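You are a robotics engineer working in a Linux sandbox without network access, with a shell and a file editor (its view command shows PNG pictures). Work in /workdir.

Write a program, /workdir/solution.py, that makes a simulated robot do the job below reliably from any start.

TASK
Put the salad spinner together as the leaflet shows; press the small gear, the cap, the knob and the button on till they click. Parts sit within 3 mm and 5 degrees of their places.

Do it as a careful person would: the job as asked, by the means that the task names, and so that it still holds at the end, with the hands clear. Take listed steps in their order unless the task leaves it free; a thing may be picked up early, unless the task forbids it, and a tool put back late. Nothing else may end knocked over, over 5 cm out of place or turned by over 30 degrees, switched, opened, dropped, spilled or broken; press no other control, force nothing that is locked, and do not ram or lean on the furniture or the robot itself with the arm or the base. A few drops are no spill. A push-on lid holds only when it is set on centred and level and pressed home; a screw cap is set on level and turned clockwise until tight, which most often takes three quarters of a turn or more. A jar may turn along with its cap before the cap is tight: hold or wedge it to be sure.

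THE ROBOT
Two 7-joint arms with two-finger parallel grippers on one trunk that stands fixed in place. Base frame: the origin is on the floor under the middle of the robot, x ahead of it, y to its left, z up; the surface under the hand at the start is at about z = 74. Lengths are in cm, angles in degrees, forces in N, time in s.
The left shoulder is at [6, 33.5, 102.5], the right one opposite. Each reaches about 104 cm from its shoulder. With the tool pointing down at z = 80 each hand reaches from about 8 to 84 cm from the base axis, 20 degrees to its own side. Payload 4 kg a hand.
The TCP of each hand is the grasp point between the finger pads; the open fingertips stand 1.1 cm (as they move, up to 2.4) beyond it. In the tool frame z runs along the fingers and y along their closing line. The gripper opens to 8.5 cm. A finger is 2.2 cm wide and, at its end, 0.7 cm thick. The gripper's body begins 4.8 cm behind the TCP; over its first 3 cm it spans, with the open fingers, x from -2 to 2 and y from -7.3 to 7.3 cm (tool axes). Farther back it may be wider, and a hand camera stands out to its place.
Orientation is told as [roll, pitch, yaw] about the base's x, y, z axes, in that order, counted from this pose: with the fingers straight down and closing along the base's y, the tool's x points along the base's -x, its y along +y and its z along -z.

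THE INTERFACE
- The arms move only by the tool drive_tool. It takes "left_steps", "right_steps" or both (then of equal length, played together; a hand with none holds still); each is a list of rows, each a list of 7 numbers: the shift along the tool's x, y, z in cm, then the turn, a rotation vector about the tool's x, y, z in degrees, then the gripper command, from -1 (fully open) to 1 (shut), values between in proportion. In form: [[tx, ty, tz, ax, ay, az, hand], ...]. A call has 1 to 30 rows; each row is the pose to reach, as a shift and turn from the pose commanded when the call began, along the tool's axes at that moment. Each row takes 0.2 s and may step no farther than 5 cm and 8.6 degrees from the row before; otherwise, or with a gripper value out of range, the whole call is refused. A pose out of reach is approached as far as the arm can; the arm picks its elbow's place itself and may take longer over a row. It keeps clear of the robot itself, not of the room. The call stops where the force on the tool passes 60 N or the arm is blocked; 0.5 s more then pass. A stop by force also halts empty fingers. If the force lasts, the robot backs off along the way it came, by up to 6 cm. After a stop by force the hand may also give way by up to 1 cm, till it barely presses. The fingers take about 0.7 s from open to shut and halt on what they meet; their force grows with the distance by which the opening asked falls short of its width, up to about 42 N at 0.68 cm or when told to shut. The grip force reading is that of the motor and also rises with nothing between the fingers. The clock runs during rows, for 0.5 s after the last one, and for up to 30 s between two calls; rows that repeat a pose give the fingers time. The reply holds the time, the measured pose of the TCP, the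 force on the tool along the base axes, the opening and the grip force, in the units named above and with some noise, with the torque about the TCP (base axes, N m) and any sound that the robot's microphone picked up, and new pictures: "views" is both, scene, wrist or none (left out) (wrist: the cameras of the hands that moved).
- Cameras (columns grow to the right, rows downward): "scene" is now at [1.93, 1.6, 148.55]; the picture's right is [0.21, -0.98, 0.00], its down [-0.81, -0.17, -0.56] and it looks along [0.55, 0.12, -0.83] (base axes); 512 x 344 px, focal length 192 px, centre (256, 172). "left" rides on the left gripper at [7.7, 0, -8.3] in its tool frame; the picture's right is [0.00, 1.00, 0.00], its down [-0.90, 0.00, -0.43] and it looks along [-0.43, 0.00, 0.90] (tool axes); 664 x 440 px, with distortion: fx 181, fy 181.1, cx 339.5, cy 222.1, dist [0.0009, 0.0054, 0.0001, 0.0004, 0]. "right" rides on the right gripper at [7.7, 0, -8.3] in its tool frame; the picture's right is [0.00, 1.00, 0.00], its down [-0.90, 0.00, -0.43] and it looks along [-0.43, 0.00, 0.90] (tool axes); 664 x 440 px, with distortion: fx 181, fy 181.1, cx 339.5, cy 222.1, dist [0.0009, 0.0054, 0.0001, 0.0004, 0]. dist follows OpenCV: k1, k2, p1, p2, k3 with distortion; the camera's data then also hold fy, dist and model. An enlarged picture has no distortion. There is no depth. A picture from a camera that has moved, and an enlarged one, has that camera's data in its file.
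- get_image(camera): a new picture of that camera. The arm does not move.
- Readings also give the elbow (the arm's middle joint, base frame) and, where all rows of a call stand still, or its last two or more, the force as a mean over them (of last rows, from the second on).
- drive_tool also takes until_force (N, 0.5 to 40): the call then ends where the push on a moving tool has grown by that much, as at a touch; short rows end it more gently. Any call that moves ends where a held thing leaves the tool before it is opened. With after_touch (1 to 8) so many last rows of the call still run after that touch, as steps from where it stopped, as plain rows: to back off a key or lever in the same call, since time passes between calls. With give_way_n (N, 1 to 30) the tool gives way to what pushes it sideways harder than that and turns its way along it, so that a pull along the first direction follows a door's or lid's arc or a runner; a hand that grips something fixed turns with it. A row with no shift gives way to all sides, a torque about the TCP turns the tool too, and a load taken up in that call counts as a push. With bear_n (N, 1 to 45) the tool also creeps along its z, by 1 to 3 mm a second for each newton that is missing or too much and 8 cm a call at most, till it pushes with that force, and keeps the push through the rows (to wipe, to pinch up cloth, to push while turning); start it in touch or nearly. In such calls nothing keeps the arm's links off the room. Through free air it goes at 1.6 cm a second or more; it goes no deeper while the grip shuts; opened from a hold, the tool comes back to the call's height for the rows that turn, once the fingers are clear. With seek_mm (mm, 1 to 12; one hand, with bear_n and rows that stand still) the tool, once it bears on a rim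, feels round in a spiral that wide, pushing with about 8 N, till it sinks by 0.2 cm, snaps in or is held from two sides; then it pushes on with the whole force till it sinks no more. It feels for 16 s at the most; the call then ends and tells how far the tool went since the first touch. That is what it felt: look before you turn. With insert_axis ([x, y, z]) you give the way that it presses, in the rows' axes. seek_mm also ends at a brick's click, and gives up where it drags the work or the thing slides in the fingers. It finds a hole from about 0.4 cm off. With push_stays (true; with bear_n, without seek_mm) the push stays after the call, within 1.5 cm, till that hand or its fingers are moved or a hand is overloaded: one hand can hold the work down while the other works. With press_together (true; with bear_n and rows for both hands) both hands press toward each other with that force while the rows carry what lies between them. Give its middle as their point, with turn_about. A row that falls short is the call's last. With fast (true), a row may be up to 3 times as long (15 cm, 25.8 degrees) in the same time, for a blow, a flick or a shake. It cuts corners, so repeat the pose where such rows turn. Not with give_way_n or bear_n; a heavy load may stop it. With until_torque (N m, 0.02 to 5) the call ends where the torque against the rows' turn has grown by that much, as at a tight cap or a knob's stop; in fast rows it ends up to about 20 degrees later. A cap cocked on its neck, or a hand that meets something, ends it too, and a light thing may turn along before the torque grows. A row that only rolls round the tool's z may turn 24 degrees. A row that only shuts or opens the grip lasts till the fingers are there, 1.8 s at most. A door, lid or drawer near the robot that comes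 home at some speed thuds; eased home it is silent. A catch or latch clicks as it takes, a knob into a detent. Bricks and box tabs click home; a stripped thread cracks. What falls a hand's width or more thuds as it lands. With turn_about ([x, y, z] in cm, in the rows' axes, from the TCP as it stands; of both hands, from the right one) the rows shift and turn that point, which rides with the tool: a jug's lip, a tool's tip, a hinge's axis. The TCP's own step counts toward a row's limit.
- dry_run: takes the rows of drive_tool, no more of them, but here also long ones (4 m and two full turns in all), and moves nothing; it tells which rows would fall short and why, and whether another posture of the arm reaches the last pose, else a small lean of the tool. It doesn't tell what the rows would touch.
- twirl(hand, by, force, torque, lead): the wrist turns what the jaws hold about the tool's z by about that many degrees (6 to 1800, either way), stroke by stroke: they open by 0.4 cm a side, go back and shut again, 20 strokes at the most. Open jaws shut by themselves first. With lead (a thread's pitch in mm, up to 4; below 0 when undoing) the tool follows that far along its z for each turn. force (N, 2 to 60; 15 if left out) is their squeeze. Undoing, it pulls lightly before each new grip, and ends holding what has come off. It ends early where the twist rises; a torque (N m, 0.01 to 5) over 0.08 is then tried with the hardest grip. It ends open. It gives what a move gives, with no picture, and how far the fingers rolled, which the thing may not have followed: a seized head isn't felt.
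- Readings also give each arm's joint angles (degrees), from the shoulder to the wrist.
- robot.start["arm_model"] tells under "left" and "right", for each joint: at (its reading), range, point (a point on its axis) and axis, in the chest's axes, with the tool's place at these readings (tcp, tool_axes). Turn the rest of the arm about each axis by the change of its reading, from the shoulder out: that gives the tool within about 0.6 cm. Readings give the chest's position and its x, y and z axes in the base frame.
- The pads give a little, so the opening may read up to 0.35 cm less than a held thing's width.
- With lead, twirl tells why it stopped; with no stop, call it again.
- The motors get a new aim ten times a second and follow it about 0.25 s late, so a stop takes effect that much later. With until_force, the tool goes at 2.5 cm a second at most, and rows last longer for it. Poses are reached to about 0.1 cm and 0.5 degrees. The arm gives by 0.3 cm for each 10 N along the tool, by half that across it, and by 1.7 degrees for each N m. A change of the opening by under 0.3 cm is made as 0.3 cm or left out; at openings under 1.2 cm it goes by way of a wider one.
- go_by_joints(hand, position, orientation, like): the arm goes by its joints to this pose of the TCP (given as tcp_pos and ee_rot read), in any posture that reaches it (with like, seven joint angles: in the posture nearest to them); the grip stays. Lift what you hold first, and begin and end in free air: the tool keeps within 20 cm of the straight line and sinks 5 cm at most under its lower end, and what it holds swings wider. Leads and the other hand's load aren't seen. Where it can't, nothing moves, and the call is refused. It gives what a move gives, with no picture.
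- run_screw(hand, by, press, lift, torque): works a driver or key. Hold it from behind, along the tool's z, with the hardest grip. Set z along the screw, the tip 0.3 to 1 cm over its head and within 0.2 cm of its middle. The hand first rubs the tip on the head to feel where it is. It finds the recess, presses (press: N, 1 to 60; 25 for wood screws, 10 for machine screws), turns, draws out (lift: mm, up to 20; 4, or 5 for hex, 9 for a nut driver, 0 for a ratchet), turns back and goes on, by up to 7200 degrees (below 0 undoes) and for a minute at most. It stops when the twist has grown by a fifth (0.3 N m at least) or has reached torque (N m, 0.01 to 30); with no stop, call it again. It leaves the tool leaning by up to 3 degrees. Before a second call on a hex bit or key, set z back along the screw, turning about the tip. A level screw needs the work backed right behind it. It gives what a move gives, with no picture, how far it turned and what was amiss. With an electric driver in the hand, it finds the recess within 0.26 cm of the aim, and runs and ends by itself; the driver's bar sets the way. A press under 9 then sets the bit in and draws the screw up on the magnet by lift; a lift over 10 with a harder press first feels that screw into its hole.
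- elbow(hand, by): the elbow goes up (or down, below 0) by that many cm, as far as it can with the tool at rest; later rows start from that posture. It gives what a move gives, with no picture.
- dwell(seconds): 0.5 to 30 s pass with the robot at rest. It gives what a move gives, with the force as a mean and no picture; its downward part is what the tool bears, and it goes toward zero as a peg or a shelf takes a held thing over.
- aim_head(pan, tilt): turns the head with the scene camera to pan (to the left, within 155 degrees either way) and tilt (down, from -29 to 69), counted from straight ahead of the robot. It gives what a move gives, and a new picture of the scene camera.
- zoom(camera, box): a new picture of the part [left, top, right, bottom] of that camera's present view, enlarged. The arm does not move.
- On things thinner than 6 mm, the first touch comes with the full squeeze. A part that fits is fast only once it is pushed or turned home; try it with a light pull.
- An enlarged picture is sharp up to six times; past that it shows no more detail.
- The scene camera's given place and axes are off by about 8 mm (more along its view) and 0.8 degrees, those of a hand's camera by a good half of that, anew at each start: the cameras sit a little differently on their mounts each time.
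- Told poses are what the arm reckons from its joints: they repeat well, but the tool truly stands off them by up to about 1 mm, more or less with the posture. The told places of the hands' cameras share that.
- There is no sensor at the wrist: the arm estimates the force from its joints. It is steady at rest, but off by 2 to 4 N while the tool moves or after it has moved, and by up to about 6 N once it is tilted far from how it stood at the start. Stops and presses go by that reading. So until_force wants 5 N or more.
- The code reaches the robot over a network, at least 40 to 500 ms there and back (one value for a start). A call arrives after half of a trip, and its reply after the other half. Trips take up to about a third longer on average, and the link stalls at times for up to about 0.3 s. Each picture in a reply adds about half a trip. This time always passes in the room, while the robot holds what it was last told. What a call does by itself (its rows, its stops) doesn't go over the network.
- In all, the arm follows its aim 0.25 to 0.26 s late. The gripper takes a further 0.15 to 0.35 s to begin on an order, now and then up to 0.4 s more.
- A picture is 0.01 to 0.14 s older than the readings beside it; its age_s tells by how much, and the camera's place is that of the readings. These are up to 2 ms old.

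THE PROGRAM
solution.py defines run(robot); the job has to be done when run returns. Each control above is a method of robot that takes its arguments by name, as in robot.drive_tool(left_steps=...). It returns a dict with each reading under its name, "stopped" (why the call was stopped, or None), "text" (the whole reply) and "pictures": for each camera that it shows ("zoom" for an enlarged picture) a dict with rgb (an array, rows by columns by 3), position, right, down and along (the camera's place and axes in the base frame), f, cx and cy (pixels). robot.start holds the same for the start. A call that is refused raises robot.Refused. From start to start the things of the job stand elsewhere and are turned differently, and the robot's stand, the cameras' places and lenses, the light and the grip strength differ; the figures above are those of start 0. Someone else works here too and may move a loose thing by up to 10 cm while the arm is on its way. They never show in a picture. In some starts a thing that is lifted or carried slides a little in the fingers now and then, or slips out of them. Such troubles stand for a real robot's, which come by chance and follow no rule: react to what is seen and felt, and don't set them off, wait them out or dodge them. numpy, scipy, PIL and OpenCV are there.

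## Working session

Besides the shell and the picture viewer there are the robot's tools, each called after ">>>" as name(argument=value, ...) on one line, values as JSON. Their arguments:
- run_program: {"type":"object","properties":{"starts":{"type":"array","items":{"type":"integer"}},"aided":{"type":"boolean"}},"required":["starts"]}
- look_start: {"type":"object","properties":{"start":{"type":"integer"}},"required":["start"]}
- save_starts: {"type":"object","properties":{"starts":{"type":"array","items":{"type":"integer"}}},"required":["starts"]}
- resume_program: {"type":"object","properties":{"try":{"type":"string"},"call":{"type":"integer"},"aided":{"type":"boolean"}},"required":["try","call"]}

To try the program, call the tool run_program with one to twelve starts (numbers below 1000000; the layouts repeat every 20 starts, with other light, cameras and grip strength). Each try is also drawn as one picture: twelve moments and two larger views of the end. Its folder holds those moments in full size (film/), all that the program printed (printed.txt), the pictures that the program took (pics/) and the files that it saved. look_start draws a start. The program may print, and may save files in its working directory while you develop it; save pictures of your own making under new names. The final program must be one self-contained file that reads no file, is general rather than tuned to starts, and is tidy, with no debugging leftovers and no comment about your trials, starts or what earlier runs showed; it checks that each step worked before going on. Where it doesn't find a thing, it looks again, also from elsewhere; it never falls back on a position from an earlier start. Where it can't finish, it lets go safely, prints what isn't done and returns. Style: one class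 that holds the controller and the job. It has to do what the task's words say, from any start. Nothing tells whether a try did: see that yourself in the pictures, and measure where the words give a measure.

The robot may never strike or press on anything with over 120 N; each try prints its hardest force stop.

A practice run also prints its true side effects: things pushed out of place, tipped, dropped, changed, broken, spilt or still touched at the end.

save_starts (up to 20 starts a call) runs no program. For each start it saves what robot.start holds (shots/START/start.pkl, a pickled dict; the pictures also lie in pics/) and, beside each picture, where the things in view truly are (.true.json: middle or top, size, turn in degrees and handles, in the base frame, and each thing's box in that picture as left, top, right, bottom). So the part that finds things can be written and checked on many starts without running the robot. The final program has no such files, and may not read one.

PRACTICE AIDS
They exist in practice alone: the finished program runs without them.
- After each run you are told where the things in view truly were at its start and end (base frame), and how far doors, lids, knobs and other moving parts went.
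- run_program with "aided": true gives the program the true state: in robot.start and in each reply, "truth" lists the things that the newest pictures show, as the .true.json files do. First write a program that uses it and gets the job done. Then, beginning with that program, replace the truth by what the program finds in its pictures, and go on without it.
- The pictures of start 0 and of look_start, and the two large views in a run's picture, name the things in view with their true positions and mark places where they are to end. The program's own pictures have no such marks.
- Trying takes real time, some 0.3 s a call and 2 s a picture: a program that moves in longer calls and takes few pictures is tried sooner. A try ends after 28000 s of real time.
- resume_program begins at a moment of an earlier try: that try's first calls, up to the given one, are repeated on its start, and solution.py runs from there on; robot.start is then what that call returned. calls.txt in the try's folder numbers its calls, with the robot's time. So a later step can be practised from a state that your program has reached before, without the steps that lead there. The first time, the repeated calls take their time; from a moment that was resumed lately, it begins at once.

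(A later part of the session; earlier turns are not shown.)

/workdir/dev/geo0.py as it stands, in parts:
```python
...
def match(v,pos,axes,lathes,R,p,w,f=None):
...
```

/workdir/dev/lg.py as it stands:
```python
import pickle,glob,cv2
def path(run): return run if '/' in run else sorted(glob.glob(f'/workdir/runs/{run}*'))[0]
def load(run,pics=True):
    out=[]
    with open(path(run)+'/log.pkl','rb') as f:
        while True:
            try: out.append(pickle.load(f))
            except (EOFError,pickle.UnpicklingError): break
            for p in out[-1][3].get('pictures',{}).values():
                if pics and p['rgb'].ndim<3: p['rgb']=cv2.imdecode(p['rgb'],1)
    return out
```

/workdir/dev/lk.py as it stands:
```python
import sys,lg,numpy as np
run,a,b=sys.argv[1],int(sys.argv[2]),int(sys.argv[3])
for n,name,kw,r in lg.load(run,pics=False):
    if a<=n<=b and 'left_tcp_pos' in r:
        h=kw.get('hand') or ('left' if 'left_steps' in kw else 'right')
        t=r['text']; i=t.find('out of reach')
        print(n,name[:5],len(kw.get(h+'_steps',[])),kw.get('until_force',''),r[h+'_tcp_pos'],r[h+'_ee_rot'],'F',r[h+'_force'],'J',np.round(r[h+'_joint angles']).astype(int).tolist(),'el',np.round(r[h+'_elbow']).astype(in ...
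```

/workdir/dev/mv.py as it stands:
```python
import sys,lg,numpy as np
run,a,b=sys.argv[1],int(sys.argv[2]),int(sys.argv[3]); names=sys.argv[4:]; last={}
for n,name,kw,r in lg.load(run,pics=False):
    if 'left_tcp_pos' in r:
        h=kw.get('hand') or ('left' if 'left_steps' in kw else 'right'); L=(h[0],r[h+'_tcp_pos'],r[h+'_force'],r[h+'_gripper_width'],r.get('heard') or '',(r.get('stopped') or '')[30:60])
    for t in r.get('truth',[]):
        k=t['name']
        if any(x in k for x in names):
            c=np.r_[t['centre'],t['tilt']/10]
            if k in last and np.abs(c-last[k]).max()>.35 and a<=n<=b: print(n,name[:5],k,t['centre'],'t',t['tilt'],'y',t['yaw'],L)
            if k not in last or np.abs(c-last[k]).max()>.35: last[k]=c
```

>>> run_program(starts=[400,401,402,403,404,405,406,407,408,409], aided=true)

```text
start 400: the program ran to its end; ended at 824 s after 410 calls; force stops 0; side effects: none; picture: runs/025_start400/film.png
truly, at the start (base frame, cm): spinner bowl middle [56.9, 6.9, 79.3], turned -91.0 degrees; spinner basket middle [45.2, 40.2, 79.7], turned 58.0 degrees; basket cover middle [65.5, 30.0, 74.7], turned 0.0 degrees; spinner lid middle [64.3, -14.0, 75.9], turned -90.0 degrees; large gear middle [46.5, -28.5, 75.8], turned -119.0 degrees; small gear middle [45.3, -6.9, 75.7], turned 121.0 degrees; gear cap middle [39.1, -8.4, 75.1], turned -161.0 degrees; crank knob middle [42.9, -14.3, 75.7], turned -33.0 degrees; brake button middle [37.3, -29.6, 75.1], turned 107.0 degrees; prep board middle [45.4, -18.3, 74.3], turned -95.0 degrees; spinner leaflet middle [86.4, 11.2, 87.3], turned -92.0 degrees
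truly, at the end (base frame, cm): spinner bowl middle [57.0, 6.9, 79.3], turned -91.0 degrees; spinner basket middle [57.0, 6.9, 80.7], turned -15.0 degrees; basket cover middle [57.0, 6.8, 83.8], turned -58.0 degrees; spinner lid middle [56.9, 6.9, 85.8], turned 98.0 degrees; large gear middle [56.2, 11.8, 86.1], turned 38.0 degrees; small gear middle [57.0, 6.9, 86.0], turned 161.0 degrees; gear cap middle [56.3, 11.9, 87.6], turned 124.0 degrees; crank knob middle [58.3, 13.4, 87.5], turned -10.0 degrees; brake button middle [57.7, 1.5, 86.1], turned 170.0 degrees; checked tea towel middle [76.7, 63.5, 76.4], its own corners [[80.3, 58.5, 74.1], [64.6, 65.3, 74.1], [69.2, 56.8, 74.1], [95.3, 70.0, 74.1]], 17% lying open
The salad spinner is assembled.

start 401: the program ran to its end; ended at 923 s after 432 calls; force stops 0; side effects: none; picture: runs/025_start401/film.png
truly, at the start (base frame, cm): spinner bowl middle [56.0, 18.4, 79.3], turned -3.0 degrees; spinner basket middle [45.7, 41.2, 79.7], turned 79.0 degrees; basket cover middle [65.0, 38.5, 74.7], turned -90.0 degrees; spinner lid middle [64.0, -9.0, 75.9], turned -90.0 degrees; large gear middle [46.4, -23.1, 75.8], turned -34.0 degrees; small gear middle [50.0, 1.7, 75.4], turned -106.0 degrees; gear cap middle [46.1, -9.1, 75.4], turned 155.0 degrees; crank knob middle [50.0, -4.7, 75.7], turned -177.0 degrees; brake button middle [40.9, -11.7, 75.8], turned 163.0 degrees; prep board middle [43.8, -11.5, 74.3], turned -92.0 degrees
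truly, at the end (base frame, cm): spinner bowl middle [56.0, 18.4, 79.3], turned -3.0 degrees; spinner basket middle [56.1, 18.4, 80.7], turned 18.0 degrees; basket cover middle [56.1, 18.4, 83.8], turned -151.0 degrees; spinner lid middle [56.1, 18.3, 85.8], turned -122.0 degrees; large gear middle [53.5, 14.1, 86.1], turned 178.0 degrees; small gear middle [56.1, 18.4, 86.0], turned -105.0 degrees; gear cap middle [53.5, 14.1, 87.6], turned 104.0 degrees; crank knob middle [50.8, 14.2, 87.5], turned -141.0 degrees; brake button middle [59.0, 23.0, 86.1], turned 167.0 degrees; checked tea towel middle [76.7, 68.5, 76.4], its own corners [[80.4, 63.4, 74.1], [64.6, 70.2, 74.1], [69.3, 61.8, 74.1], [95.3, 74.9, 74.1]], 17% lying open
The salad spinner is assembled.

start 402: the program ran to its end; ended at 1011 s after 460 calls; force stops 0; side effects: none; picture: runs/025_start402/film.png
truly, at the start (base frame, cm): spinner bowl middle [55.3, 12.9, 79.3], turned -98.0 degrees; spinner basket middle [40.2, 35.7, 79.7], turned -74.0 degrees; basket cover middle [60.5, 39.6, 74.7], turned -180.0 degrees; spinner lid middle [65.7, -17.4, 75.9], turned -94.0 degrees; large gear middle [39.8, -23.4, 75.8], turned 147.0 degrees; small gear middle [40.2, -8.0, 75.7], turned 50.0 degrees; gear cap middle [33.5, -15.2, 75.2], turned -155.0 degrees; crank knob middle [50.9, -2.2, 75.0], turned -146.0 degrees; brake button middle [42.5, -13.8, 75.8], turned -98.0 degrees; prep board middle [40.6, -17.9, 74.3], turned -86.0 degrees; spinner leaflet middle [81.5, 18.6, 87.3], turned -91.0 degrees
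truly, at the end (base frame, cm): spinner bowl middle [55.4, 12.8, 79.3], turned -98.0 degrees; spinner basket middle [55.4, 12.8, 80.7], turned -142.0 degrees; basket cover middle [55.4, 12.7, 83.8], turned 112.0 degrees; spinner lid middle [55.4, 12.7, 85.8], turned -46.0 degrees; large gear middle [58.9, 9.1, 86.1], turned -106.0 degrees; small gear middle [55.4, 12.8, 86.0], turned 38.0 degrees; gear cap middle [58.9, 9.1, 87.6], turned -97.0 degrees; crank knob middle [58.1, 6.5, 87.5], turned -148.0 degrees; brake button middle [51.6, 16.7, 86.1], turned -102.0 degrees; checked tea towel middle [71.7, 63.5, 76.4], its own corners [[75.3, 58.5, 74.1], [59.6, 65.3, 74.1], [64.2, 56.8, 74.1], [90.3, 70.0, 74.1]], 17% lying open
Trying again: the large gear is not on its seat
The salad spinner is assembled.

start 403: the program ran to its end; ended at 1052 s after 526 calls; force stops 0; side effects: none; picture: runs/025_start403/film.png
truly, at the start (base frame, cm): spinner bowl middle [57.7, -5.3, 79.3], turned -86.0 degrees; spinner basket middle [44.0, 20.3, 79.7], turned 36.0 degrees; basket cover middle [65.7, 17.6, 74.7], turned -91.0 degrees; spinner lid middle [62.7, -29.9, 75.9], turned -92.0 degrees; large gear middle [43.9, -37.8, 75.8], turned -84.0 degrees; small gear middle [37.4, -30.0, 75.7], turned 108.0 degrees; gear cap middle [37.1, -40.9, 75.1], turned -140.0 degrees; crank knob middle [48.6, -26.6, 75.7], turned -2.0 degrees; brake button middle [42.8, -28.0, 75.8], turned -107.0 degrees; prep board middle [43.1, -30.8, 74.3], turned -84.0 degrees
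truly, at the end (base frame, cm): spinner bowl middle [57.8, -5.3, 79.3], turned -86.0 degrees; spinner basket middle [57.8, -5.3, 80.7], turned -27.0 degrees; basket cover middle [57.7, -5.3, 83.8], turned -158.0 degrees; spinner lid middle [57.8, -5.2, 85.8], turned 58.0 degrees; large gear middle [60.4, -0.9, 86.1], turned 0.0 degrees; small gear middle [57.8, -5.3, 86.0], turned 168.0 degrees; gear cap middle [60.4, -0.9, 87.6], turned -90.0 degrees; crank knob middle [63.1, -0.9, 87.5], turned 49.0 degrees; brake button middle [54.9, -9.9, 86.1], turned -51.0 degrees; prep board middle [43.1, -30.8, 74.3], turned -84.0 degrees; checked tea towel middle [76.7, 48.5, 76.4], its own corners [[80.4, 43.5, 74.1], [64.6, 50.3, 74.1], [69.2, 41.8, 74.1], [95.3, 55.0, 74.1]], 17% lying open
Trying again: a move was stopped: stopped in row 11 (left hand): the held thing left the tool; the commanded pose is now the measured one
Trying again: a move was stopped: stopped in row 12 (right hand): the held thing left the tool; the commanded pose is now the measured one
The salad spinner is assembled.

start 404: the program ran to its end; ended at 979 s after 474 calls; force stops 0; side effects: none; picture: runs/025_start404/film.png
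truly, at the start (base frame, cm): spinner bowl middle [63.8, -0.5, 79.3], turned -78.0 degrees; spinner basket middle [46.1, 31.1, 79.7], turned 15.0 degrees; basket cover middle [66.6, 22.0, 74.7], turned -89.0 degrees; spinner lid middle [73.6, -34.2, 75.9], turned -85.0 degrees; large gear middle [47.0, -37.9, 75.8], turned 94.0 degrees; small gear middle [51.8, -20.4, 75.4], turned -112.0 degrees; gear cap middle [34.9, -39.1, 74.7], turned 73.0 degrees; crank knob middle [34.4, -24.6, 75.0], turned 146.0 degrees; brake button middle [39.0, -32.0, 75.8], turned 35.0 degrees; prep board middle [44.5, -26.5, 74.3], turned -90.0 degrees; spinner leaflet middle [86.3, 1.0, 87.3], turned -89.0 degrees
truly, at the end (base frame, cm): spinner bowl middle [63.9, -0.5, 79.3], turned -78.0 degrees; spinner basket middle [64.0, -0.5, 80.7], turned -47.0 degrees; basket cover middle [64.0, -0.5, 83.8], turned -150.0 degrees; spinner lid middle [64.0, -0.5, 85.8], turned 110.0 degrees; large gear middle [62.4, 4.3, 86.1], turned 49.0 degrees; small gear middle [64.0, -0.5, 86.0], turned 6.0 degrees; gear cap middle [62.3, 4.2, 87.6], turned -36.0 degrees; crank knob middle [64.1, 6.3, 87.5], turned 40.0 degrees; brake button middle [65.9, -5.7, 86.1], turned 91.0 degrees; checked tea towel middle [76.7, 53.5, 76.4], its own corners [[80.3, 48.5, 74.1], [64.6, 55.3, 74.1], [69.2, 46.8, 74.1], [95.3, 60.0, 74.1]], 17% lying open; prep board middle [44.5, -26.5, 74.3], turned -90.0 degrees
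The salad spinner is assembled.

start 405: the program ran to its end; ended at 995 s after 476 calls; force stops 0; side effects: none; picture: runs/025_start405/film.png
truly, at the start (base frame, cm): spinner bowl middle [54.0, -3.9, 79.3], turned -104.0 degrees; spinner basket middle [38.7, 19.2, 79.7], turned -89.0 degrees; basket cover middle [59.8, 19.8, 74.7], turned -89.0 degrees; spinner lid middle [68.5, -38.6, 75.9], turned -107.0 degrees; large gear middle [41.6, -43.5, 75.8], turned -147.0 degrees; small gear middle [46.9, -18.5, 75.4], turned -108.0 degrees; gear cap middle [40.1, -18.4, 75.2], turned -146.0 degrees; crank knob middle [32.9, -21.7, 75.0], turned 180.0 degrees; brake button middle [46.4, -29.6, 75.8], turned -165.0 degrees; prep board middle [40.9, -31.6, 74.3], turned -88.0 degrees
truly, at the end (base frame, cm): spinner bowl middle [54.1, -3.8, 79.3], turned -104.0 degrees; spinner basket middle [54.2, -3.8, 80.7], turned -140.0 degrees; basket cover middle [54.1, -3.8, 83.8], turned -160.0 degrees; spinner lid middle [54.1, -3.8, 85.8], turned 61.0 degrees; large gear middle [56.5, 0.6, 86.1], turned 2.0 degrees; small gear middle [54.2, -3.8, 86.0], turned 0.0 degrees; gear cap middle [56.5, 0.6, 87.6], turned -81.0 degrees; crank knob middle [59.1, 0.7, 87.5], turned 61.0 degrees; brake button middle [51.5, -8.6, 86.1], turned -108.0 degrees; prep board middle [40.9, -31.6, 74.3], turned -88.0 degrees; checked tea towel middle [71.7, 48.5, 76.4], its own corners [[75.4, 43.5, 74.1], [59.6, 50.3, 74.1], [64.2, 41.8, 74.1], [90.3, 55.0, 74.1]], 17% lying open
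Trying again: the fingers met something beside the knob
The salad spinner is assembled.

start 406: the program ran to its end; ended at 956 s after 491 calls; force stops 0; side effects: none; picture: runs/025_start406/film.png
truly, at the start (base frame, cm): spinner bowl middle [63.6, 15.8, 79.3], turned 176.0 degrees; spinner basket middle [45.3, 37.3, 79.7], turned 9.0 degrees; basket cover middle [69.9, 43.5, 74.7], turned -87.0 degrees; spinner lid middle [64.7, -6.6, 75.9], turned -90.0 degrees; large gear middle [46.9, -17.3, 75.8], turned 142.0 degrees; small gear middle [37.2, -9.1, 75.4], turned 15.0 degrees; gear cap middle [51.5, 0.3, 75.1], turned 61.0 degrees; crank knob middle [36.7, -15.2, 75.0], turned -7.0 degrees; brake button middle [40.7, -3.2, 75.8], turned -81.0 degrees; prep board middle [44.5, -11.5, 74.3], turned -90.0 degrees
truly, at the end (base frame, cm): spinner bowl middle [63.9, 15.9, 79.3], turned 177.0 degrees; spinner basket middle [63.9, 15.8, 80.7], turned -53.0 degrees; basket cover middle [63.8, 15.8, 83.8], turned -148.0 degrees; spinner lid middle [63.9, 15.8, 85.8], turned -107.0 degrees; large gear middle [62.4, 11.0, 86.1], turned -167.0 degrees; small gear middle [63.9, 15.8, 86.0], turned 87.0 degrees; gear cap middle [62.4, 11.0, 87.6], turned 78.0 degrees; crank knob middle [59.8, 10.5, 87.5], turned -149.0 degrees; brake button middle [65.5, 21.1, 86.1], turned -92.0 degrees; checked tea towel middle [76.7, 68.5, 76.4], its own corners [[80.3, 63.5, 74.1], [64.6, 70.3, 74.1], [69.2, 61.8, 74.1], [95.3, 75.0, 74.1]], 17% lying open
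Trying again: the fingers met something beside the knob
Trying again: the knob is no longer where it was
Trying again: the knob did not click
The salad spinner is assembled.

start 407: the program ran to its end; ended at 1095 s after 510 calls; force stops 0; side effects: none; picture: runs/025_start407/film.png
truly, at the start (base frame, cm): spinner bowl middle [50.8, 10.3, 79.3], turned 175.0 degrees; spinner basket middle [28.4, 25.4, 79.7], turned -109.0 degrees; basket cover middle [51.8, 38.2, 74.7], turned -85.0 degrees; spinner lid middle [50.2, -13.6, 75.9], turned -94.0 degrees; large gear middle [33.6, -24.0, 75.8], turned -14.0 degrees; small gear middle [22.2, -7.9, 75.4], turned -34.0 degrees; gear cap middle [23.7, -24.7, 75.4], turned 104.0 degrees; crank knob middle [35.6, 1.3, 75.0], turned -110.0 degrees; brake button middle [26.1, -1.7, 75.0], turned 179.0 degrees; prep board middle [29.5, -16.5, 74.3], turned -90.0 degrees; spinner leaflet middle [72.9, 3.7, 87.3], turned -91.0 degrees
truly, at the end (base frame, cm): spinner bowl middle [50.8, 10.2, 79.3], turned 175.0 degrees; spinner basket middle [50.9, 10.2, 80.7], turned -94.0 degrees; basket cover middle [50.9, 10.2, 83.8], turned -157.0 degrees; spinner lid middle [50.8, 10.2, 85.8], turned -117.0 degrees; large gear middle [48.5, 5.7, 86.1], turned -176.0 degrees; small gear middle [50.9, 10.2, 86.0], turned 30.0 degrees; gear cap middle [48.5, 5.7, 87.6], turned 102.0 degrees; crank knob middle [45.9, 5.5, 87.5], turned 112.0 degrees; brake button middle [53.3, 15.1, 86.1], turned -16.0 degrees; checked tea towel middle [61.7, 63.5, 76.4], its own corners [[65.3, 58.5, 74.1], [49.6, 65.3, 74.1], [54.2, 56.8, 74.1], [80.3, 70.0, 74.1]], 17% lying open
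Trying again: a move was stopped: stopped in row 14 (left hand): the held thing left the tool; the commanded pose is now the measured one
Trying again: a move was stopped: stopped in row 7 (left hand): the held thing left the tool; the commanded pose is now the measured one
The salad spinner is assembled.

start 408: the program ran to its end; ended at 347 s after 161 calls; force stops 0; side effects: none; picture: runs/025_start408/film.png
truly, at the start (base frame, cm): spinner bowl middle [60.0, 1.2, 79.3], turned -102.0 degrees; spinner basket middle [36.5, 18.4, 79.7], turned 111.0 degrees; basket cover middle [56.6, 24.3, 74.7], turned -93.0 degrees; spinner lid middle [60.6, -22.9, 75.9], turned -88.0 degrees; large gear middle [42.4, -34.1, 75.8], turned 150.0 degrees; small gear middle [37.2, -11.3, 75.1], turned 136.0 degrees; gear cap middle [40.7, -18.1, 75.4], turned 29.0 degrees; crank knob middle [33.6, -15.0, 75.7], turned -21.0 degrees; brake button middle [38.4, -23.0, 75.8], turned -63.0 degrees; prep board middle [39.6, -26.5, 74.3], turned -90.0 degrees
truly, at the end (base frame, cm): spinner bowl middle [61.6, 13.9, 82.2], turned -37.0 degrees; spinner basket middle [60.4, 20.2, 81.4], turned -170.0 degrees; basket cover middle [59.1, 23.0, 81.7], turned -127.0 degrees; spinner lid middle [60.6, -22.9, 75.9], turned -88.0 degrees; large gear middle [42.4, -34.1, 75.8], turned 150.0 degrees; small gear middle [37.2, -11.3, 75.1], turned 136.0 degrees; gear cap middle [40.7, -18.1, 75.4], turned 29.0 degrees; crank knob middle [33.6, -15.0, 75.7], turned -21.0 degrees; brake button middle [38.4, -23.0, 75.8], turned -63.0 degrees; checked tea towel middle [71.7, 53.5, 76.4], its own corners [[75.3, 48.5, 74.1], [59.6, 55.3, 74.1], [64.2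, 46.8, 74.1], [90.3, 60.0, 74.1]], 17% lying open; prep board middle [39.6, -26.5, 74.3], turned -90.0 degrees
Trying again: the cover slipped out
While freeing the hand: a move was stopped: stopped in row 3 (left hand): the force on the tool changed by as much as was asked; the commanded pose now lies on the row's line, as far along as the tool got
Trying again: there is no way to take the cover
Trying again: there is no way to take the cover
Trying again: there is no way to take the cover
Trying again: there is no way to take the cover
Trying again: there is no way to take the cover
Not done: cover, lid, small gear, large gear, cap, knob, button

start 409: the program ran to its end; ended at 1051 s after 456 calls; force stops 0; side effects: none; picture: runs/025_start409/film.png
truly, at the start (base frame, cm): spinner bowl middle [49.5, 12.7, 79.3], turned -88.0 degrees; spinner basket middle [34.8, 38.0, 79.7], turned 86.0 degrees; basket cover middle [52.9, 35.0, 74.7], turned -179.0 degrees; spinner lid middle [55.2, -15.1, 75.9], turned -85.0 degrees; large gear middle [34.4, -22.5, 75.8], turned -170.0 degrees; small gear middle [39.7, -3.0, 75.0], turned -89.0 degrees; gear cap middle [35.7, -15.3, 75.4], turned 171.0 degrees; crank knob middle [41.2, -12.0, 75.4], turned 63.0 degrees; brake button middle [30.8, -5.9, 75.8], turned -176.0 degrees; prep board middle [34.2, -18.1, 74.3], turned -87.0 degrees; spinner leaflet middle [77.6, 18.1, 87.3], turned -92.0 degrees
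truly, at the end (base frame, cm): spinner bowl middle [49.5, 12.9, 79.3], turned -89.0 degrees; spinner basket middle [49.6, 12.9, 80.7], turned 30.0 degrees; basket cover middle [49.6, 12.8, 83.8], turned 109.0 degrees; spinner lid middle [49.6, 12.9, 85.8], turned 74.0 degrees; large gear middle [51.0, 17.7, 86.1], turned 15.0 degrees; small gear middle [49.6, 12.9, 86.0], turned -58.0 degrees; gear cap middle [51.0, 17.7, 87.6], turned 175.0 degrees; crank knob middle [53.6, 18.4, 87.5], turned -113.0 degrees; brake button middle [48.1, 7.6, 86.1], turned -163.0 degrees; checked tea towel middle [66.7, 63.5, 76.4], its own corners [[70.4, 58.4, 74.1], [54.6, 65.2, 74.1], [59.3, 56.8, 74.1], [85.3, 69.9, 74.1]], 17% lying open
Trying again: a move was stopped: stopped in row 5 (right hand): the held thing left the tool; the commanded pose is now the measured one
Trying again: the spinner is no longer where it was
The salad spinner is assembled.
```

```bash
cd /workdir; awk '$1>=85 && $1<=125' runs/025_start408/trace.txt | grep -v "ends" | cut -c1-200; cd dev; python3 mv.py 025_start408 90 125 'cover' 'spinner bowl' | cut -c1-200; python3 lk.py 025_start408 98 118 | cut -c1-200
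```

```text
85 l plan cover seat pick [ 57.  24.  77.   0.   0. 120.] put [60.  1. 86.  0.  0. 59.] tips [0.   0.   0.42] p0 h0.90 o1.2 0.4s 1 dry
90 l   base sound True 0.84 464/539 [59.96  1.2  75.  ]
90 l fit_large basket [59.96  1.2  75.01] t0.1 y-46 sup 0.85 465/539 st0.02 err [-0.05  0.01  0.01] T0 
90 l   base sound True 0.85 465/539 [59.96  1.2  75.01]
94 l here cover [56.6  24.34 74.01] t0.0 y-0 sup 0.91 152/166 st0.00 err [-0.    0.04  0.01] T0 d [ 0.01  0.01 -0.01] w 4.24
97 l feel left 0.08 F [1.1, -1.0, -0.8] 
101 l held cover [59.93  1.13 88.23] t0.2 y-61 sup 0.87 115/132 st0.00 err [ 0.02  0.03 -0.07] T0 d [ 0.02 -0.02  0.63] w 2.83
102 l   spinner 0.00/0 [0. 0. 0.]
105 l MISHAP RuntimeError: the cover slipped out @ ['bring', 'bring', 'set_on', 'feel', 'feel', 'check_load'] [15.3, 56.9, -39.8, 55.6, 33.5, 77.3, 73.0]
111 l STEP cover t 228.6
117 l fit_large cover [56.67 23.6  74.19] t6.1 y0 sup 0.13 41/278 st0.01 err [-2.5   0.61 -6.81] T82 
117 l search_pose cover [59.32 22.41 81.59] t82.0 y21 sup 0.83 140/162 st0.02 err [-0.07  0.03 -0.01] T82 
117 l fit_large cover [59.32 22.41 81.59] t82.0 y21 sup 0.83 140/162 st0.02 err [-0.07  0.03 -0.01] T82 
117 l fit_large cover [58.42 23.8  81.48] t100.1 y32 sup 0.15 26/167 st0.01 err [-0.36  0.19 -0.34] T82 
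119 l plan cover NONE
119 l MISHAP RuntimeError: there is no way to take the cover @ ['bring', 'bring', 'free'] [-19.5, 45.0, -46.8, 71.4, 32.3, 76.2, 76.4]
121 l STEP cover t 253.6
99 drive basket cover [56.7, 24.3, 77.8] t 0 y -93.0 ('l', [56.63, 24.4, 79.79], [1.5, -0.8, -1.8], 2.89, '', '')
100 drive basket cover [59.9, 1.1, 89.0] t 0 y -157.0 ('l', [59.98, 1.19, 91.62], [1.7, -0.1, -0.7], 2.83, '', '')
103 drive basket cover [59.9, 1.2, 87.8] t 0 y -157.0 ('l', [59.95, 1.33, 90.44], [1.5, -1.4, -1.0], 2.83, '', '')
105 drive basket cover [60.0, 1.2, 83.8] t 0 y -157.0 ('l', [60.06, 1.24, 88.22], [0.1, -0.9, -0.5], 1.01, '', ' the force on the tool changed')
106 drive spinner bowl [60.5, 14.4, 82.2] t 81 y -54.0 ('l', [56.52, 24.49, 84.99], [0.3, -0.6, 1.9], 1.01, '', '')
106 drive basket cover [57.7, 22.5, 82.3] t 77 y -129.0 ('l', [56.52, 24.49, 84.99], [0.3, -0.6, 1.9], 1.01, '', '')
107 drive spinner bowl [60.7, 13.7, 82.3] t 81 y -68.0 ('l', [56.63, 24.54, 84.1], [0.3, -0.3, 0.1], 1.01, '', 'the force on the tool changed ')
107 drive basket cover [57.6, 22.7, 81.9] t 85 y -141.0 ('l', [56.63, 24.54, 84.1], [0.3, -0.3, 0.1], 1.01, '', 'the force on the tool changed ')
108 drive spinner bowl [61.6, 13.9, 82.2] t 81 y -37.0 ('l', [56.66, 24.43, 84.13], [1.9, -0.4, -1.2], 2.39, '', '')
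108 drive basket cover [58.6, 22.3, 81.9] t 79 y -127.0 ('l', [56.66, 24.43, 84.13], [1.9, -0.4, -1.2], 2.39, '', '')
109 drive basket cover [59.1, 23.0, 81.7] t 82 y -127.0 ('l', [56.59, 24.47, 87.14], [1.1, -1.5, -1.7], 2.39, '', '')
98 drive 3  [56.6, 24.43, 76.76] [-0.1, -0.1, 119.8] F [1.0, -0.9, 0.3] J [-4, 50, -23, 92, 26, 44, 30] el [38, 36, 130]  
99 drive 5  [56.63, 24.4, 79.79] [-0.1, -0.1, 119.8] F [1.5, -0.8, -1.8] J [-5, 47, -25, 90, 24, 48, 31] el [36, 36, 131]  
100 drive 26  [59.98, 1.19, 91.62] [-0.1, -0.3, 58.9] F [1.7, -0.1, -0.7] J [16, 55, -39, 53, 32, 81, 74] el [39, 24, 127]  
103 drive 3 10 [59.95, 1.33, 90.44] [-0.1, -0.3, 59.0] F [1.5, -1.4, -1.0] J [16, 55, -39, 54, 32, 79, 74] el [39, 24, 127]  
104 drive 1 10 [60.03, 1.25, 90.38] [0.3, 0.0, 58.9] F [0.5, -1.2, 0.0] J [16, 56, -39, 53, 32, 80, 74] el [39, 24, 127]  
105 drive 18 7 [60.06, 1.24, 88.22] [0.1, -0.1, 58.9] F [0.1, -0.9, -0.5] J [15, 57, -40, 56, 34, 77, 73] el [40, 24, 126] stopped in row 13 (left hand): the force on the to 
106 drive 24  [56.52, 24.49, 84.99] [0.1, 0.3, 119.7] F [0.3, -0.6, 1.9] J [-8, 42, -28, 88, 23, 55, 33] el [34, 37, 134]  
107 drive 5 14 [56.63, 24.54, 84.1] [0.0, -0.2, 119.7] F [0.3, -0.3, 0.1] J [-7, 43, -27, 88, 23, 54, 32] el [34, 37, 133] stopped in row 3 (left hand): the force on the too 
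108 drive 3  [56.66, 24.43, 84.13] [0.0, -0.2, 119.7] F [1.9, -0.4, -1.2] J [-7, 43, -27, 88, 23, 54, 32] el [34, 37, 133]  
109 drive 5  [56.59, 24.47, 87.14] [0.0, -0.2, 119.7] F [1.1, -1.5, -1.7] J [-7, 41, -28, 86, 22, 58, 33] el [33, 37, 135]  
110 drive 11  [43.37, 26.86, 107.99] [-0.1, -0.1, 119.7] F [1.4, -2.3, 0.4] J [-18, 12, -33, 89, 7, 81, 44] el [14, 36, 144]  
111 go_by 0  [42.97, 59.03, 104.02] [0.0, 0.0, 125.0] F [2.3, 0.1, -2.3] J [-61, 25, -39, 82, 16, 79, 76] el [14, 48, 141]  
112 drive 12  [43.8, 25.76, 104.02] [-0.1, 0.2, 114.9] F [1.2, 0.3, -1.2] J [-27, 17, -49, 94, 13, 75, 40] el [16, 39, 143]  
113 drive 16 14 [43.77, 25.71, 88.37] [0.2, 0.0, 114.6] F [1.2, -1.6, -1.3] J [-20, 29, -42, 111, 25, 50, 30] el [25, 40, 139]  
115 drive 10  [69.41, 31.35, 88.41] [0.0, -0.3, 114.6] F [1.5, -1.4, -1.6] J [-12, 57, -36, 53, 30, 78, 48] el [40, 41, 126]  
116 drive 4 14 [69.46, 31.2, 85.3] [0.1, 0.2, 115.1] F [1.2, -1.0, -0.4] J [-12, 58, -35, 56, 31, 74, 47] el [41, 41, 125]  
118 drive 9  [61.07, 29.81, 94.63] [-0.4, -0.3, 77.8] F [0.4, 0.9, -0.6] J [-20, 45, -47, 71, 32, 76, 76] el [34, 43, 133]  
```

```bash
cd /workdir; grep -B14 -A12 "MISHAP" runs/025_start402/trace.txt | grep -v ends | cut -c1-170; echo; grep -B8 -A6 "did not click" runs/025_start406/trace.txt | grep -v ends | cut -c1-200;  echo; grep -B7 -A5 "spinner is no" runs/025_start409/trace.txt | grep -v ends | cut -c1-170
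```

```text
214 l search_pose large gear [ 39.82 -23.4   74.63] t0.2 y-1 sup 0.91 102/110 st0.01 err [ 0.02 -0.   -0.02] T0 
214 l fit_large large gear [ 39.82 -23.41  74.63] t0.2 y147 sup 0.88 164/187 st0.01 err [ 0.02 -0.01 -0.02] T0 
214 l fit_large large gear [ 39.9  -23.4   76.79] t179.6 y174 sup 0.03 7/10 st0.00 err [ 0.09 -0.   -0.16] T0 
215 l plan large gear seat pick [ 40. -23.  78.   0.   0. 102.] put [ 59.   9.  88.   0.   0. 208.] tips [0.   0.   0.95] p0 h0.80 o1.2 1.8s 1 dry
221 l   base sound True 0.83 810/938 [55.38 12.79 83.77]
221 l fit_large lid [55.38 12.79 83.77] t0.1 y-47 sup 0.86 785/882 st0.01 err [ 0.08 -0.01 -0.08] T0 
221 l   base sound True 0.86 785/882 [55.38 12.79 83.77]
225 l here large gear [ 39.83 -23.42  74.66] t0.3 y148 sup 0.84 107/127 st0.00 err [ 0.04 -0.02  0.01] T0 d [ 0.02 -0.01 -0.03] w 3.89
227 l feel left 0.08 F [0.5, 1.0, 1.0] 
232 l held large gear [58.8   9.11 90.09] t0.2 y-107 sup 0.80 53/66 st0.00 err [-0.01  0.   -0.06] T0 d [-0.02  0.06  0.  ] w 2.59
233 l   spinner 0.82/304 [-0.02 -0.01 -0.01]
238 l feel left 0.51 F [0.6, 1.4, 1.5] 
246 l fit_large large gear [58.89  9.08 84.91] t0.1 y-113 sup 0.74 157/205 st0.01 err [ 0.09 -0.02 -0.04] T0 
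246 l seated? large gear [ 0.08 -0.06  0.04] tilt 0.1
246 l MISHAP RuntimeError: the large gear is not on its seat @ ['bring', 'bring'] [-8.2, 34.9, -47.1, 92.1, 27.3, 65.2, 69.1]
248 l STEP large gear t 553.8
254 r fit_large large gear [58.78  9.22 84.98] t0.1 y-113 sup 0.77 157/192 st0.00 err [-0.03  0.12  0.03] T0 
254 r seated? large gear [-0.03  0.08  0.11] tilt 0.1
255 r plan large gear seat pick [ 59.   9.  88.   0.   0. -98.] put [ 59.   9.  88.   0.   0. -92.] tips [0.   0.   0.95] p0 h0.80 o1.2 1.0s 1 dry
259 r   base sound True 0.86 646/751 [55.34 12.85 83.83]
259 r fit_large lid [55.34 12.85 83.83] t0.1 y-47 sup 0.88 614/697 st0.01 err [ 0.03  0.05 -0.02] T0 
259 r   base sound True 0.88 614/697 [55.34 12.85 83.83]
266 r here large gear [58.8   9.25 84.99] t0.2 y-113 sup 0.80 94/118 st0.00 err [0.   0.15 0.04] T0 d [ 0.03  0.02 -0.01] w 3.92
271 r feel left 0.07 F [0.5, 0.4, 1.1] 
275 r held large gear [58.76  9.27 90.23] t0.2 y-107 sup 0.83 94/113 st0.00 err [-0.05  0.07 -0.02] T0 d [ 0.01 -0.06  0.04] w 2.66
276 r   spinner 0.88/360 [-0.01  0.01  0.  ]
279 r feel left 0.48 F [0.4, 0.0, 0.8] 

390 r held knob [59.83 10.5  89.67] t0.4 y84 sup 0.77 64/83 st0.00 err [ 0.14  0.1  -0.03] T0 d [-0.09  0.13  0.08] w 2.08
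391 r   spinner 0.75/403 [ 0.   -0.    0.02]
394 r feel left 0.59 F [0.2, -1.3, 0.8] 
402 r either_end knob [59.81 10.37 85.92] t0.2 y84 sup 0.78 119/151 st0.02 err [0.11 0.07 0.02] T0 
402 r seated? knob [ 0.07 -0.03  0.19] tilt 0.2
405 r feel left 0.70 F [0.1, -0.4, 0.1] 
419 r press knob 3 6 10 14 16 20 23 27 31 34 38 39 -2
419 r MISHAP RuntimeError: the knob did not click @ ['press', 'press'] [27.2, 53.7, -33.6, 48.2, 29.3, 72.5, -13.3]
425 r feel left 0.69 F [1.5, -2.6, 0.7] 
439 r press knob 3 6 9 14 17 19 23 26 30 32 36 37 0*
439 r STEP button t 849.4
446 l either_end button [40.56 -3.31 74.57] t0.3 y-0 sup 0.96 109/113 st0.04 err [-0.14 -0.11 -0.13] T0 
447 l plan button seat pick [41. -3. 78.  0. -0. 90.] put [65. 21. 88.  0.  0. 78.] tips [0.   0.   0.88] p0 h1.05 o1.2 0.4s 1 dry

339 r STEP knob t 772.6
345 r either_end knob [ 52.37 -10.67  74.51] t24.8 y65 sup 0.12 33/186 st0.01 err [-0.28  0.65  0.35] T0 
345 r search_pose knob [ 52.46 -10.8   74.01] t0.3 y0 sup 0.81 142/172 st0.02 err [ 0.17 -0.09  0.01] T0 
346 r plan knob seat pick [  52.  -11.   77.   -0.   12. -105.] put [  53.   18.   89.    0.   12. -162.] tips [0.   0.   1.03] p12 h1.50 o1.2 1.4s 1 dry
350 r   base sound False 0.50 320/593 [49.64 12.9  83.85]
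350 r MISHAP RuntimeError: the spinner is no longer where it was @ ['bring', 'bring', 'measure_base'] [54.0, 55.9, -17.7, 38.4, 23.6, 79.6, -48.3]
352 r STEP knob t 813.0
357 r fit_large lid [49.67 12.93 83.83] t0.2 y74 sup 0.82 588/716 st0.01 err [ 0.16 -0.07 -0.02] T0 
365 l either_end knob [ 52.3  -10.73  73.93] t0.2 y0 sup 0.70 137/177 st0.01 err [-0.   -0.03 -0.07] T0 
366 l plan knob seat pick [ 52. -11.  77.  -0.   0.  90.] put [54. 19. 89.  0.  0. 43.] tips [0.  0.  0.8] p0 h1.50 o1.2 0.6s 1 dry
```

```bash
cd /workdir/dev; python3 lk.py 025_start406 404 421 | cut -c1-120; python3 - <<'E'
import lg
for n,name,kw,r in lg.load('025_start406',pics=False):
    if n in (410,437,438): print(n,kw,r['text'][:700],'\n')
E
grep -h "press " ../runs/025*/trace.txt | cut -c1-110
```

```text
404 drive 7  [60.18, 10.75, 94.46] [-0.3, 11.9, -140.8] F [0.7, -0.4, -1.7] J [27, 54, -35, 48, 30, 73, -13] el [36, -18
405 drive 14 6 [60.25, 10.72, 91.87] [-0.4, 11.9, -140.7] F [0.1, -0.4, 0.1] J [26, 55, -34, 51, 30, 69, -14] el [37, -1
406 drive 4  [60.27, 10.74, 91.85] [-0.4, 12.0, -140.7] F [-0.3, -1.3, 3.1] J [26, 55, -34, 51, 30, 69, -14] el [37, -18
407 drive 4  [60.3, 10.77, 91.84] [-0.3, 12.1, -140.7] F [-1.0, -1.9, 6.5] J [26, 55, -34, 51, 30, 69, -14] el [37, -18,
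408 drive 4  [60.37, 10.84, 91.82] [0.1, 12.4, -140.6] F [-0.1, -1.3, 10.1] J [26, 55, -34, 51, 31, 68, -14] el [37, -18
409 drive 4  [60.39, 10.86, 91.8] [0.1, 12.4, -140.6] F [-1.1, -2.2, 13.8] J [26, 55, -34, 51, 31, 68, -14] el [37, -18,
410 drive 4  [60.4, 10.87, 91.8] [0.0, 12.3, -140.6] F [-3.1, -3.1, 16.5] J [26, 55, -34, 51, 31, 68, -14] el [37, -18, 
411 drive 4  [60.47, 10.93, 91.78] [0.1, 12.4, -140.6] F [-3.4, -5.0, 20.0] J [27, 55, -34, 51, 31, 68, -14] el [37, -18
412 drive 4  [60.47, 10.94, 91.78] [0.1, 12.6, -140.7] F [-3.3, -5.2, 23.1] J [26, 55, -34, 51, 31, 68, -14] el [37, -18
413 drive 4  [60.49, 10.95, 91.77] [0.1, 12.6, -140.7] F [-5.8, -6.7, 26.8] J [26, 55, -34, 51, 31, 68, -14] el [37, -18
414 drive 4  [60.53, 10.99, 91.8] [0.1, 12.7, -140.7] F [-6.1, -7.6, 30.9] J [26, 55, -34, 51, 31, 68, -14] el [37, -18,
415 drive 4  [60.56, 11.02, 91.8] [0.1, 12.8, -140.7] F [-6.7, -8.7, 34.2] J [27, 55, -34, 51, 31, 68, -14] el [37, -18,
416 drive 4  [60.57, 11.03, 91.79] [0.2, 12.9, -140.7] F [-6.4, -9.2, 37.5] J [27, 55, -34, 51, 31, 68, -14] el [37, -18
417 drive 4  [60.57, 11.05, 91.76] [0.2, 12.9, -140.7] F [-6.5, -9.4, 38.6] J [27, 55, -34, 51, 31, 68, -14] el [37, -18
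418 drive 4  [60.21, 10.68, 92.24] [0.0, 11.9, -140.6] F [0.2, -0.1, -2.2] J [27, 54, -34, 51, 30, 69, -14] el [37, -18,
419 drive 3  [60.14, 10.7, 94.39] [0.0, 11.8, -141.1] F [-0.1, -1.9, -0.6] J [27, 54, -34, 48, 29, 72, -13] el [36, -18,
420 drive 14  [35.5, -9.6, 107.9] [0.0, 0.6, -141.1] F [-0.4, -1.1, -1.1] J [4, 12, -43, 90, 9, 80, -9] el [15, -33, 144
421 go_by 0  [43.03, -59.08, 104.01] [0.0, 0.1, -125.3] F [-0.9, -0.4, 0.2] J [-60, 25, -38, 82, 15, 79, 76] el [14, -48
410 {'right_steps': [[-0.010348317863497693, -1.621142063017171e-18, 0.09845766764145904, 0.0, 0.0, 0.0, 1.0], [-0.021010221116798348, -3.2914096430954682e-18, 0.1998989009690229, 0.0, 0.0, 0.0, 1.0], [-0.03135853898029604, -4.912551706112639e-18, 0.29835656861048193, 0.0, 0.0, 0.0, 1.0], [-0.03135853898029604, -4.912551706112639e-18, 0.29835656861048193, 0.0, 0.0, 0.0, 1.0]]} t: 794.1
left_tcp_pos: [43.01, 58.98, 104.06]
left_ee_rot: [0.0, 0.2, 124.8]
left_force: [0.6, -0.4, 0.1]
left_wrist_torque: [0.11, -0.05, 0.03]
left_gripper_width: 3.48
left_grip_force: 0.0
left_joint angles: [-60.5, 25.0, -38.8, 81.4, 15.5, 79.1, 76.5]
left_elbow: [14.01, 48.51, 140.8]
right_tcp_pos: [60.4, 10.87, 91.8]
right_ee_rot: [0.0, 12.3, -140.6]
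right_force: [-3.1, -3.1, 16.5]
right_wrist_torque: [-0.15, 0.0, -0.05]
right_gripper_width: 0.0
right_grip_force: 23.9
right_joint angles: [26.4, 55.0, -34.0, 51.0, 30.7, 68.5, -14.0]
right_elbow: [37.0, -18.3, 126.91]
right joints allow a turn about the tool's z of: [190.0, -200.0]
chest position: [-0.05, -0.01, 102.48]
chest axes: [[1.0, 

437 {'right_steps': [[-0.003449439287832565, -5.403806876723904e-19, 0.03281922254715301, 0.0, 0.0, 0.0, 1.0], [-0.007003407038932783, -1.0971365476984895e-18, 0.0666329669896743, 0.0, 0.0, 0.0, 1.0], [-0.010452846326765347, -1.6375172353708798e-18, 0.09945218953682732, 0.0, 0.0, 0.0, 1.0], [-0.010452846326765347, -1.6375172353708798e-18, 0.09945218953682732, 0.0, 0.0, 0.0, 1.0]]} t: 846.8
left_tcp_pos: [42.96, 58.96, 104.1]
left_ee_rot: [0.0, 0.2, 124.8]
left_force: [1.0, 0.4, 0.7]
left_wrist_torque: [-0.05, 0.05, 0.11]
left_gripper_width: 3.48
left_grip_force: 0.1
left_joint angles: [-60.4, 25.0, -38.8, 81.4, 15.4, 79.0, 76.5]
left_elbow: [14.01, 48.51, 140.8]
right_tcp_pos: [60.57, 11.13, 91.75]
right_ee_rot: [0.1, 12.9, -140.9]
right_force: [-8.5, -8.5, 36.8]
right_wrist_torque: [-0.1, 0.12, 0.08]
right_gripper_width: 0.0
right_grip_force: 24.4
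right_joint angles: [27.7, 54.3, -30.3, 51.1, 27.6, 67.0, -13.0]
right_elbow: [36.39, -17.71, 127.3]
right joints allow a turn about the tool's z of: [190.0, -200.0]
chest position: [-0.09, -0.01, 102.49]
chest axes: [[1.0, 

438 {'right_steps': [[0.13107869293763744, 2.0534466131550826e-17, -1.2471304567918142, 0.0, 0.0, 0.0, 1.0], [0.2661294674794457, 4.169118881254259e-17, -2.532052745607623, 0.0, 0.0, 0.0, 1.0], [0.3972081604170831, 6.222565494409341e-17, -3.779183202399437, 0.0, 0.0, 0.0, 1.0], [0.3972081604170831, 6.222565494409341e-17, -3.779183202399437, 0.0, 0.0, 0.0, 1.0]]} t: 848.1
left_tcp_pos: [43.05, 58.99, 104.03]
left_ee_rot: [0.1, 0.2, 124.8]
left_force: [1.3, 0.5, 0.8]
left_wrist_torque: [-0.08, 0.08, 0.13]
left_gripper_width: 3.48
left_grip_force: 0.1
left_joint angles: [-60.4, 25.0, -38.8, 81.4, 15.4, 79.1, 76.5]
left_elbow: [14.01, 48.51, 140.8]
right_tcp_pos: [60.19, 10.7, 92.25]
right_ee_rot: [-0.1, 11.8, -140.8]
right_force: [-0.6, -0.7, 0.0]
right_wrist_torque: [-0.08, -0.13, -0.15]
right_gripper_width: 0.0
right_grip_force: 27.0
right_joint angles: [27.7, 53.9, -30.3, 50.7, 26.9, 68.8, -12.4]
right_elbow: [36.18, -17.9, 127.51]
right joints allow a turn about the tool's z of: [180.0, -200.0]
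chest position: [0.01, 0.0, 102.48]
chest axes: [[1.0, 

210 r press small gear 5 8 11* 12 -1
291 l press cap 7 12 17 20 25* 26 1
371 l press knob 7 10 15 18* 20 1
224 l press small gear 7 11 16 20* 21 0
314 l press cap 7 12 17 22 22* 27 -2
387 l press knob 9 14 18* 20 1
430 l press button 7 12 15* 16 0
208 l press small gear 6 10 14* 15 -0
337 l press cap 6 10 15 20 24 27* 28 1
412 l press knob 6 10 14 18 22 27 29* 30 1
458 l press button 7 13 18 23 28* 30 0
231 r press small gear 5 9 12* 14 -1
477 r press knob 4 7 11 14 18 21 25 26* 28 -2
524 r press button 5 9 14 19 22 28* 30 -1
202 r press small gear 4 8 12 15 17 21* 23 -1
342 l press cap 5 9 13 17 20* 21 -1
422 l press knob 5 8 12 16 21 24 28* 29 -1
472 r press button 5 9 13 16 18* 20 -2
241 r press small gear 6 10 15 19 23 27* 28 -1
326 r press cap 6 10 14 18 21* 23 0
418 l press knob 6 9 14 18 21* 22 -1
474 r press button 5 10 15 20 24* 26 -2
207 l press small gear 5 9 13 17 20* 21 -1
292 l press cap 6 10 14 18 22* 23 -1
419 r press knob 3 6 10 14 16 20 23 27 31 34 38 39 -2
439 r press knob 3 6 9 14 17 19 23 26 30 32 36 37 0*
489 l press button 6 10 14 18 22 24* 27 0
210 l press small gear 4 10 14* 15 -2
348 l press cap 6 12 17 21* 23 -2
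421 l press knob 5 10 16 20* 22 -2
235 r press small gear 5 9 13 15 20 24 27* 28 -2
404 l press knob 6 11 16 21 24* 26 -1
454 l press button 7 12 18 21* 23 -0
```

```bash
cd /workdir/dev; cat > pr.py <<'E'
import lg,glob,sys,os,re,numpy as np
for d in sorted(glob.glob(f'/workdir/runs/{sys.argv[1]}*')):
    ev=[(int(l.split()[0]),l.split()[1],l.split('press ')[1]) for l in open(d+'/trace.txt') if re.match(r'\d+ . press ',l)]
    L={n:(name,kw,r) for n,name,kw,r in lg.load(d,pics=False)}
    out=[]
    for n,h,txt in ev:
        h={'l':'left','r':'right'}[h]; k=len(re.findall(r'-?\d+',txt)); a,b=L[n-k-1][2],L[n-2][2]
        dF=np.array(b[h+'_force'])-a[h+'_force']; dp=np.array(b[h+'_tcp_pos'])-a[h+'_tcp_pos']
        out.append(f"{txt[:3]} p{abs(a[h+'_ee_rot'][1]):.0f} Fz{b[h+'_force'][2]:.0f} lat{np.hypot(*dF[:2]):.0f} dxy{np.hypot(*dp[:2]):.2f} dz{dp[2]:.2f} k{b[h+'_force'][2]/(0.3*(k-2)+.1):.0f}")
    print(os.path.basename(d)[9:],' | '.join(out))
E
python3 pr.py 025
```

```text
400 sma p0 Fz12 lat2 dxy0.01 dz-0.17 k12 | cap p0 Fz26 lat6 dxy0.07 dz-0.18 k17 | kno p0 Fz20 lat5 dxy0.07 dz-0.12 k15
401 sma p0 Fz21 lat2 dxy0.08 dz-0.13 k16 | cap p0 Fz27 lat6 dxy0.08 dz-0.13 k17 | kno p0 Fz20 lat3 dxy0.07 dz-0.15 k20 | but p0 Fz16 lat4 dxy0.07 dz-0.15 k17
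402 sma p0 Fz15 lat2 dxy0.06 dz-0.13 k15 | cap p0 Fz28 lat3 dxy0.13 dz-0.14 k15 | kno p0 Fz30 lat2 dxy0.24 dz-0.15 k13 | but p0 Fz30 lat6 dxy0.10 dz-0.14 k19
403 sma p0 Fz14 lat2 dxy0.07 dz-0.10 k14 | kno p0 Fz28 lat1 dxy0.21 dz-0.15 k11 | but p0 Fz30 lat7 dxy0.07 dz-0.14 k16
404 sma p0 Fz23 lat2 dxy0.13 dz-0.12 k12 | cap p0 Fz21 lat5 dxy0.03 dz-0.17 k13 | kno p0 Fz29 lat5 dxy0.09 dz-0.18 k13 | but p0 Fz20 lat5 dxy0.04 dz-0.16 k12
405 sma p0 Fz28 lat2 dxy0.20 dz-0.14 k15 | cap p0 Fz23 lat4 dxy0.12 dz-0.16 k14 | kno p0 Fz22 lat5 dxy0.05 dz-0.14 k14 | but p0 Fz26 lat3 dxy0.05 dz-0.17 k16
406 sma p0 Fz21 lat3 dxy0.15 dz-0.13 k13 | cap p0 Fz23 lat7 dxy0.09 dz-0.14 k14 | kno p12 Fz39 lat11 dxy0.46 dz-0.11 k11 | kno p12 Fz37 lat12 dxy0.47 dz-0.11 k11 | but p0 Fz27 lat6 dxy0.07 dz-0.15 k14
407 sma p0 Fz15 lat2 dxy0.07 dz-0.12 k15 | cap p0 Fz23 lat4 dxy0.02 dz-0.16 k18 | kno p0 Fz22 lat4 dxy0.08 dz-0.13 k17
408 
409 sma p0 Fz28 lat5 dxy0.17 dz-0.15 k13 | kno p0 Fz26 lat4 dxy0.11 dz-0.13 k16 | but p0 Fz23 lat4 dxy0.07 dz-0.14 k18
```

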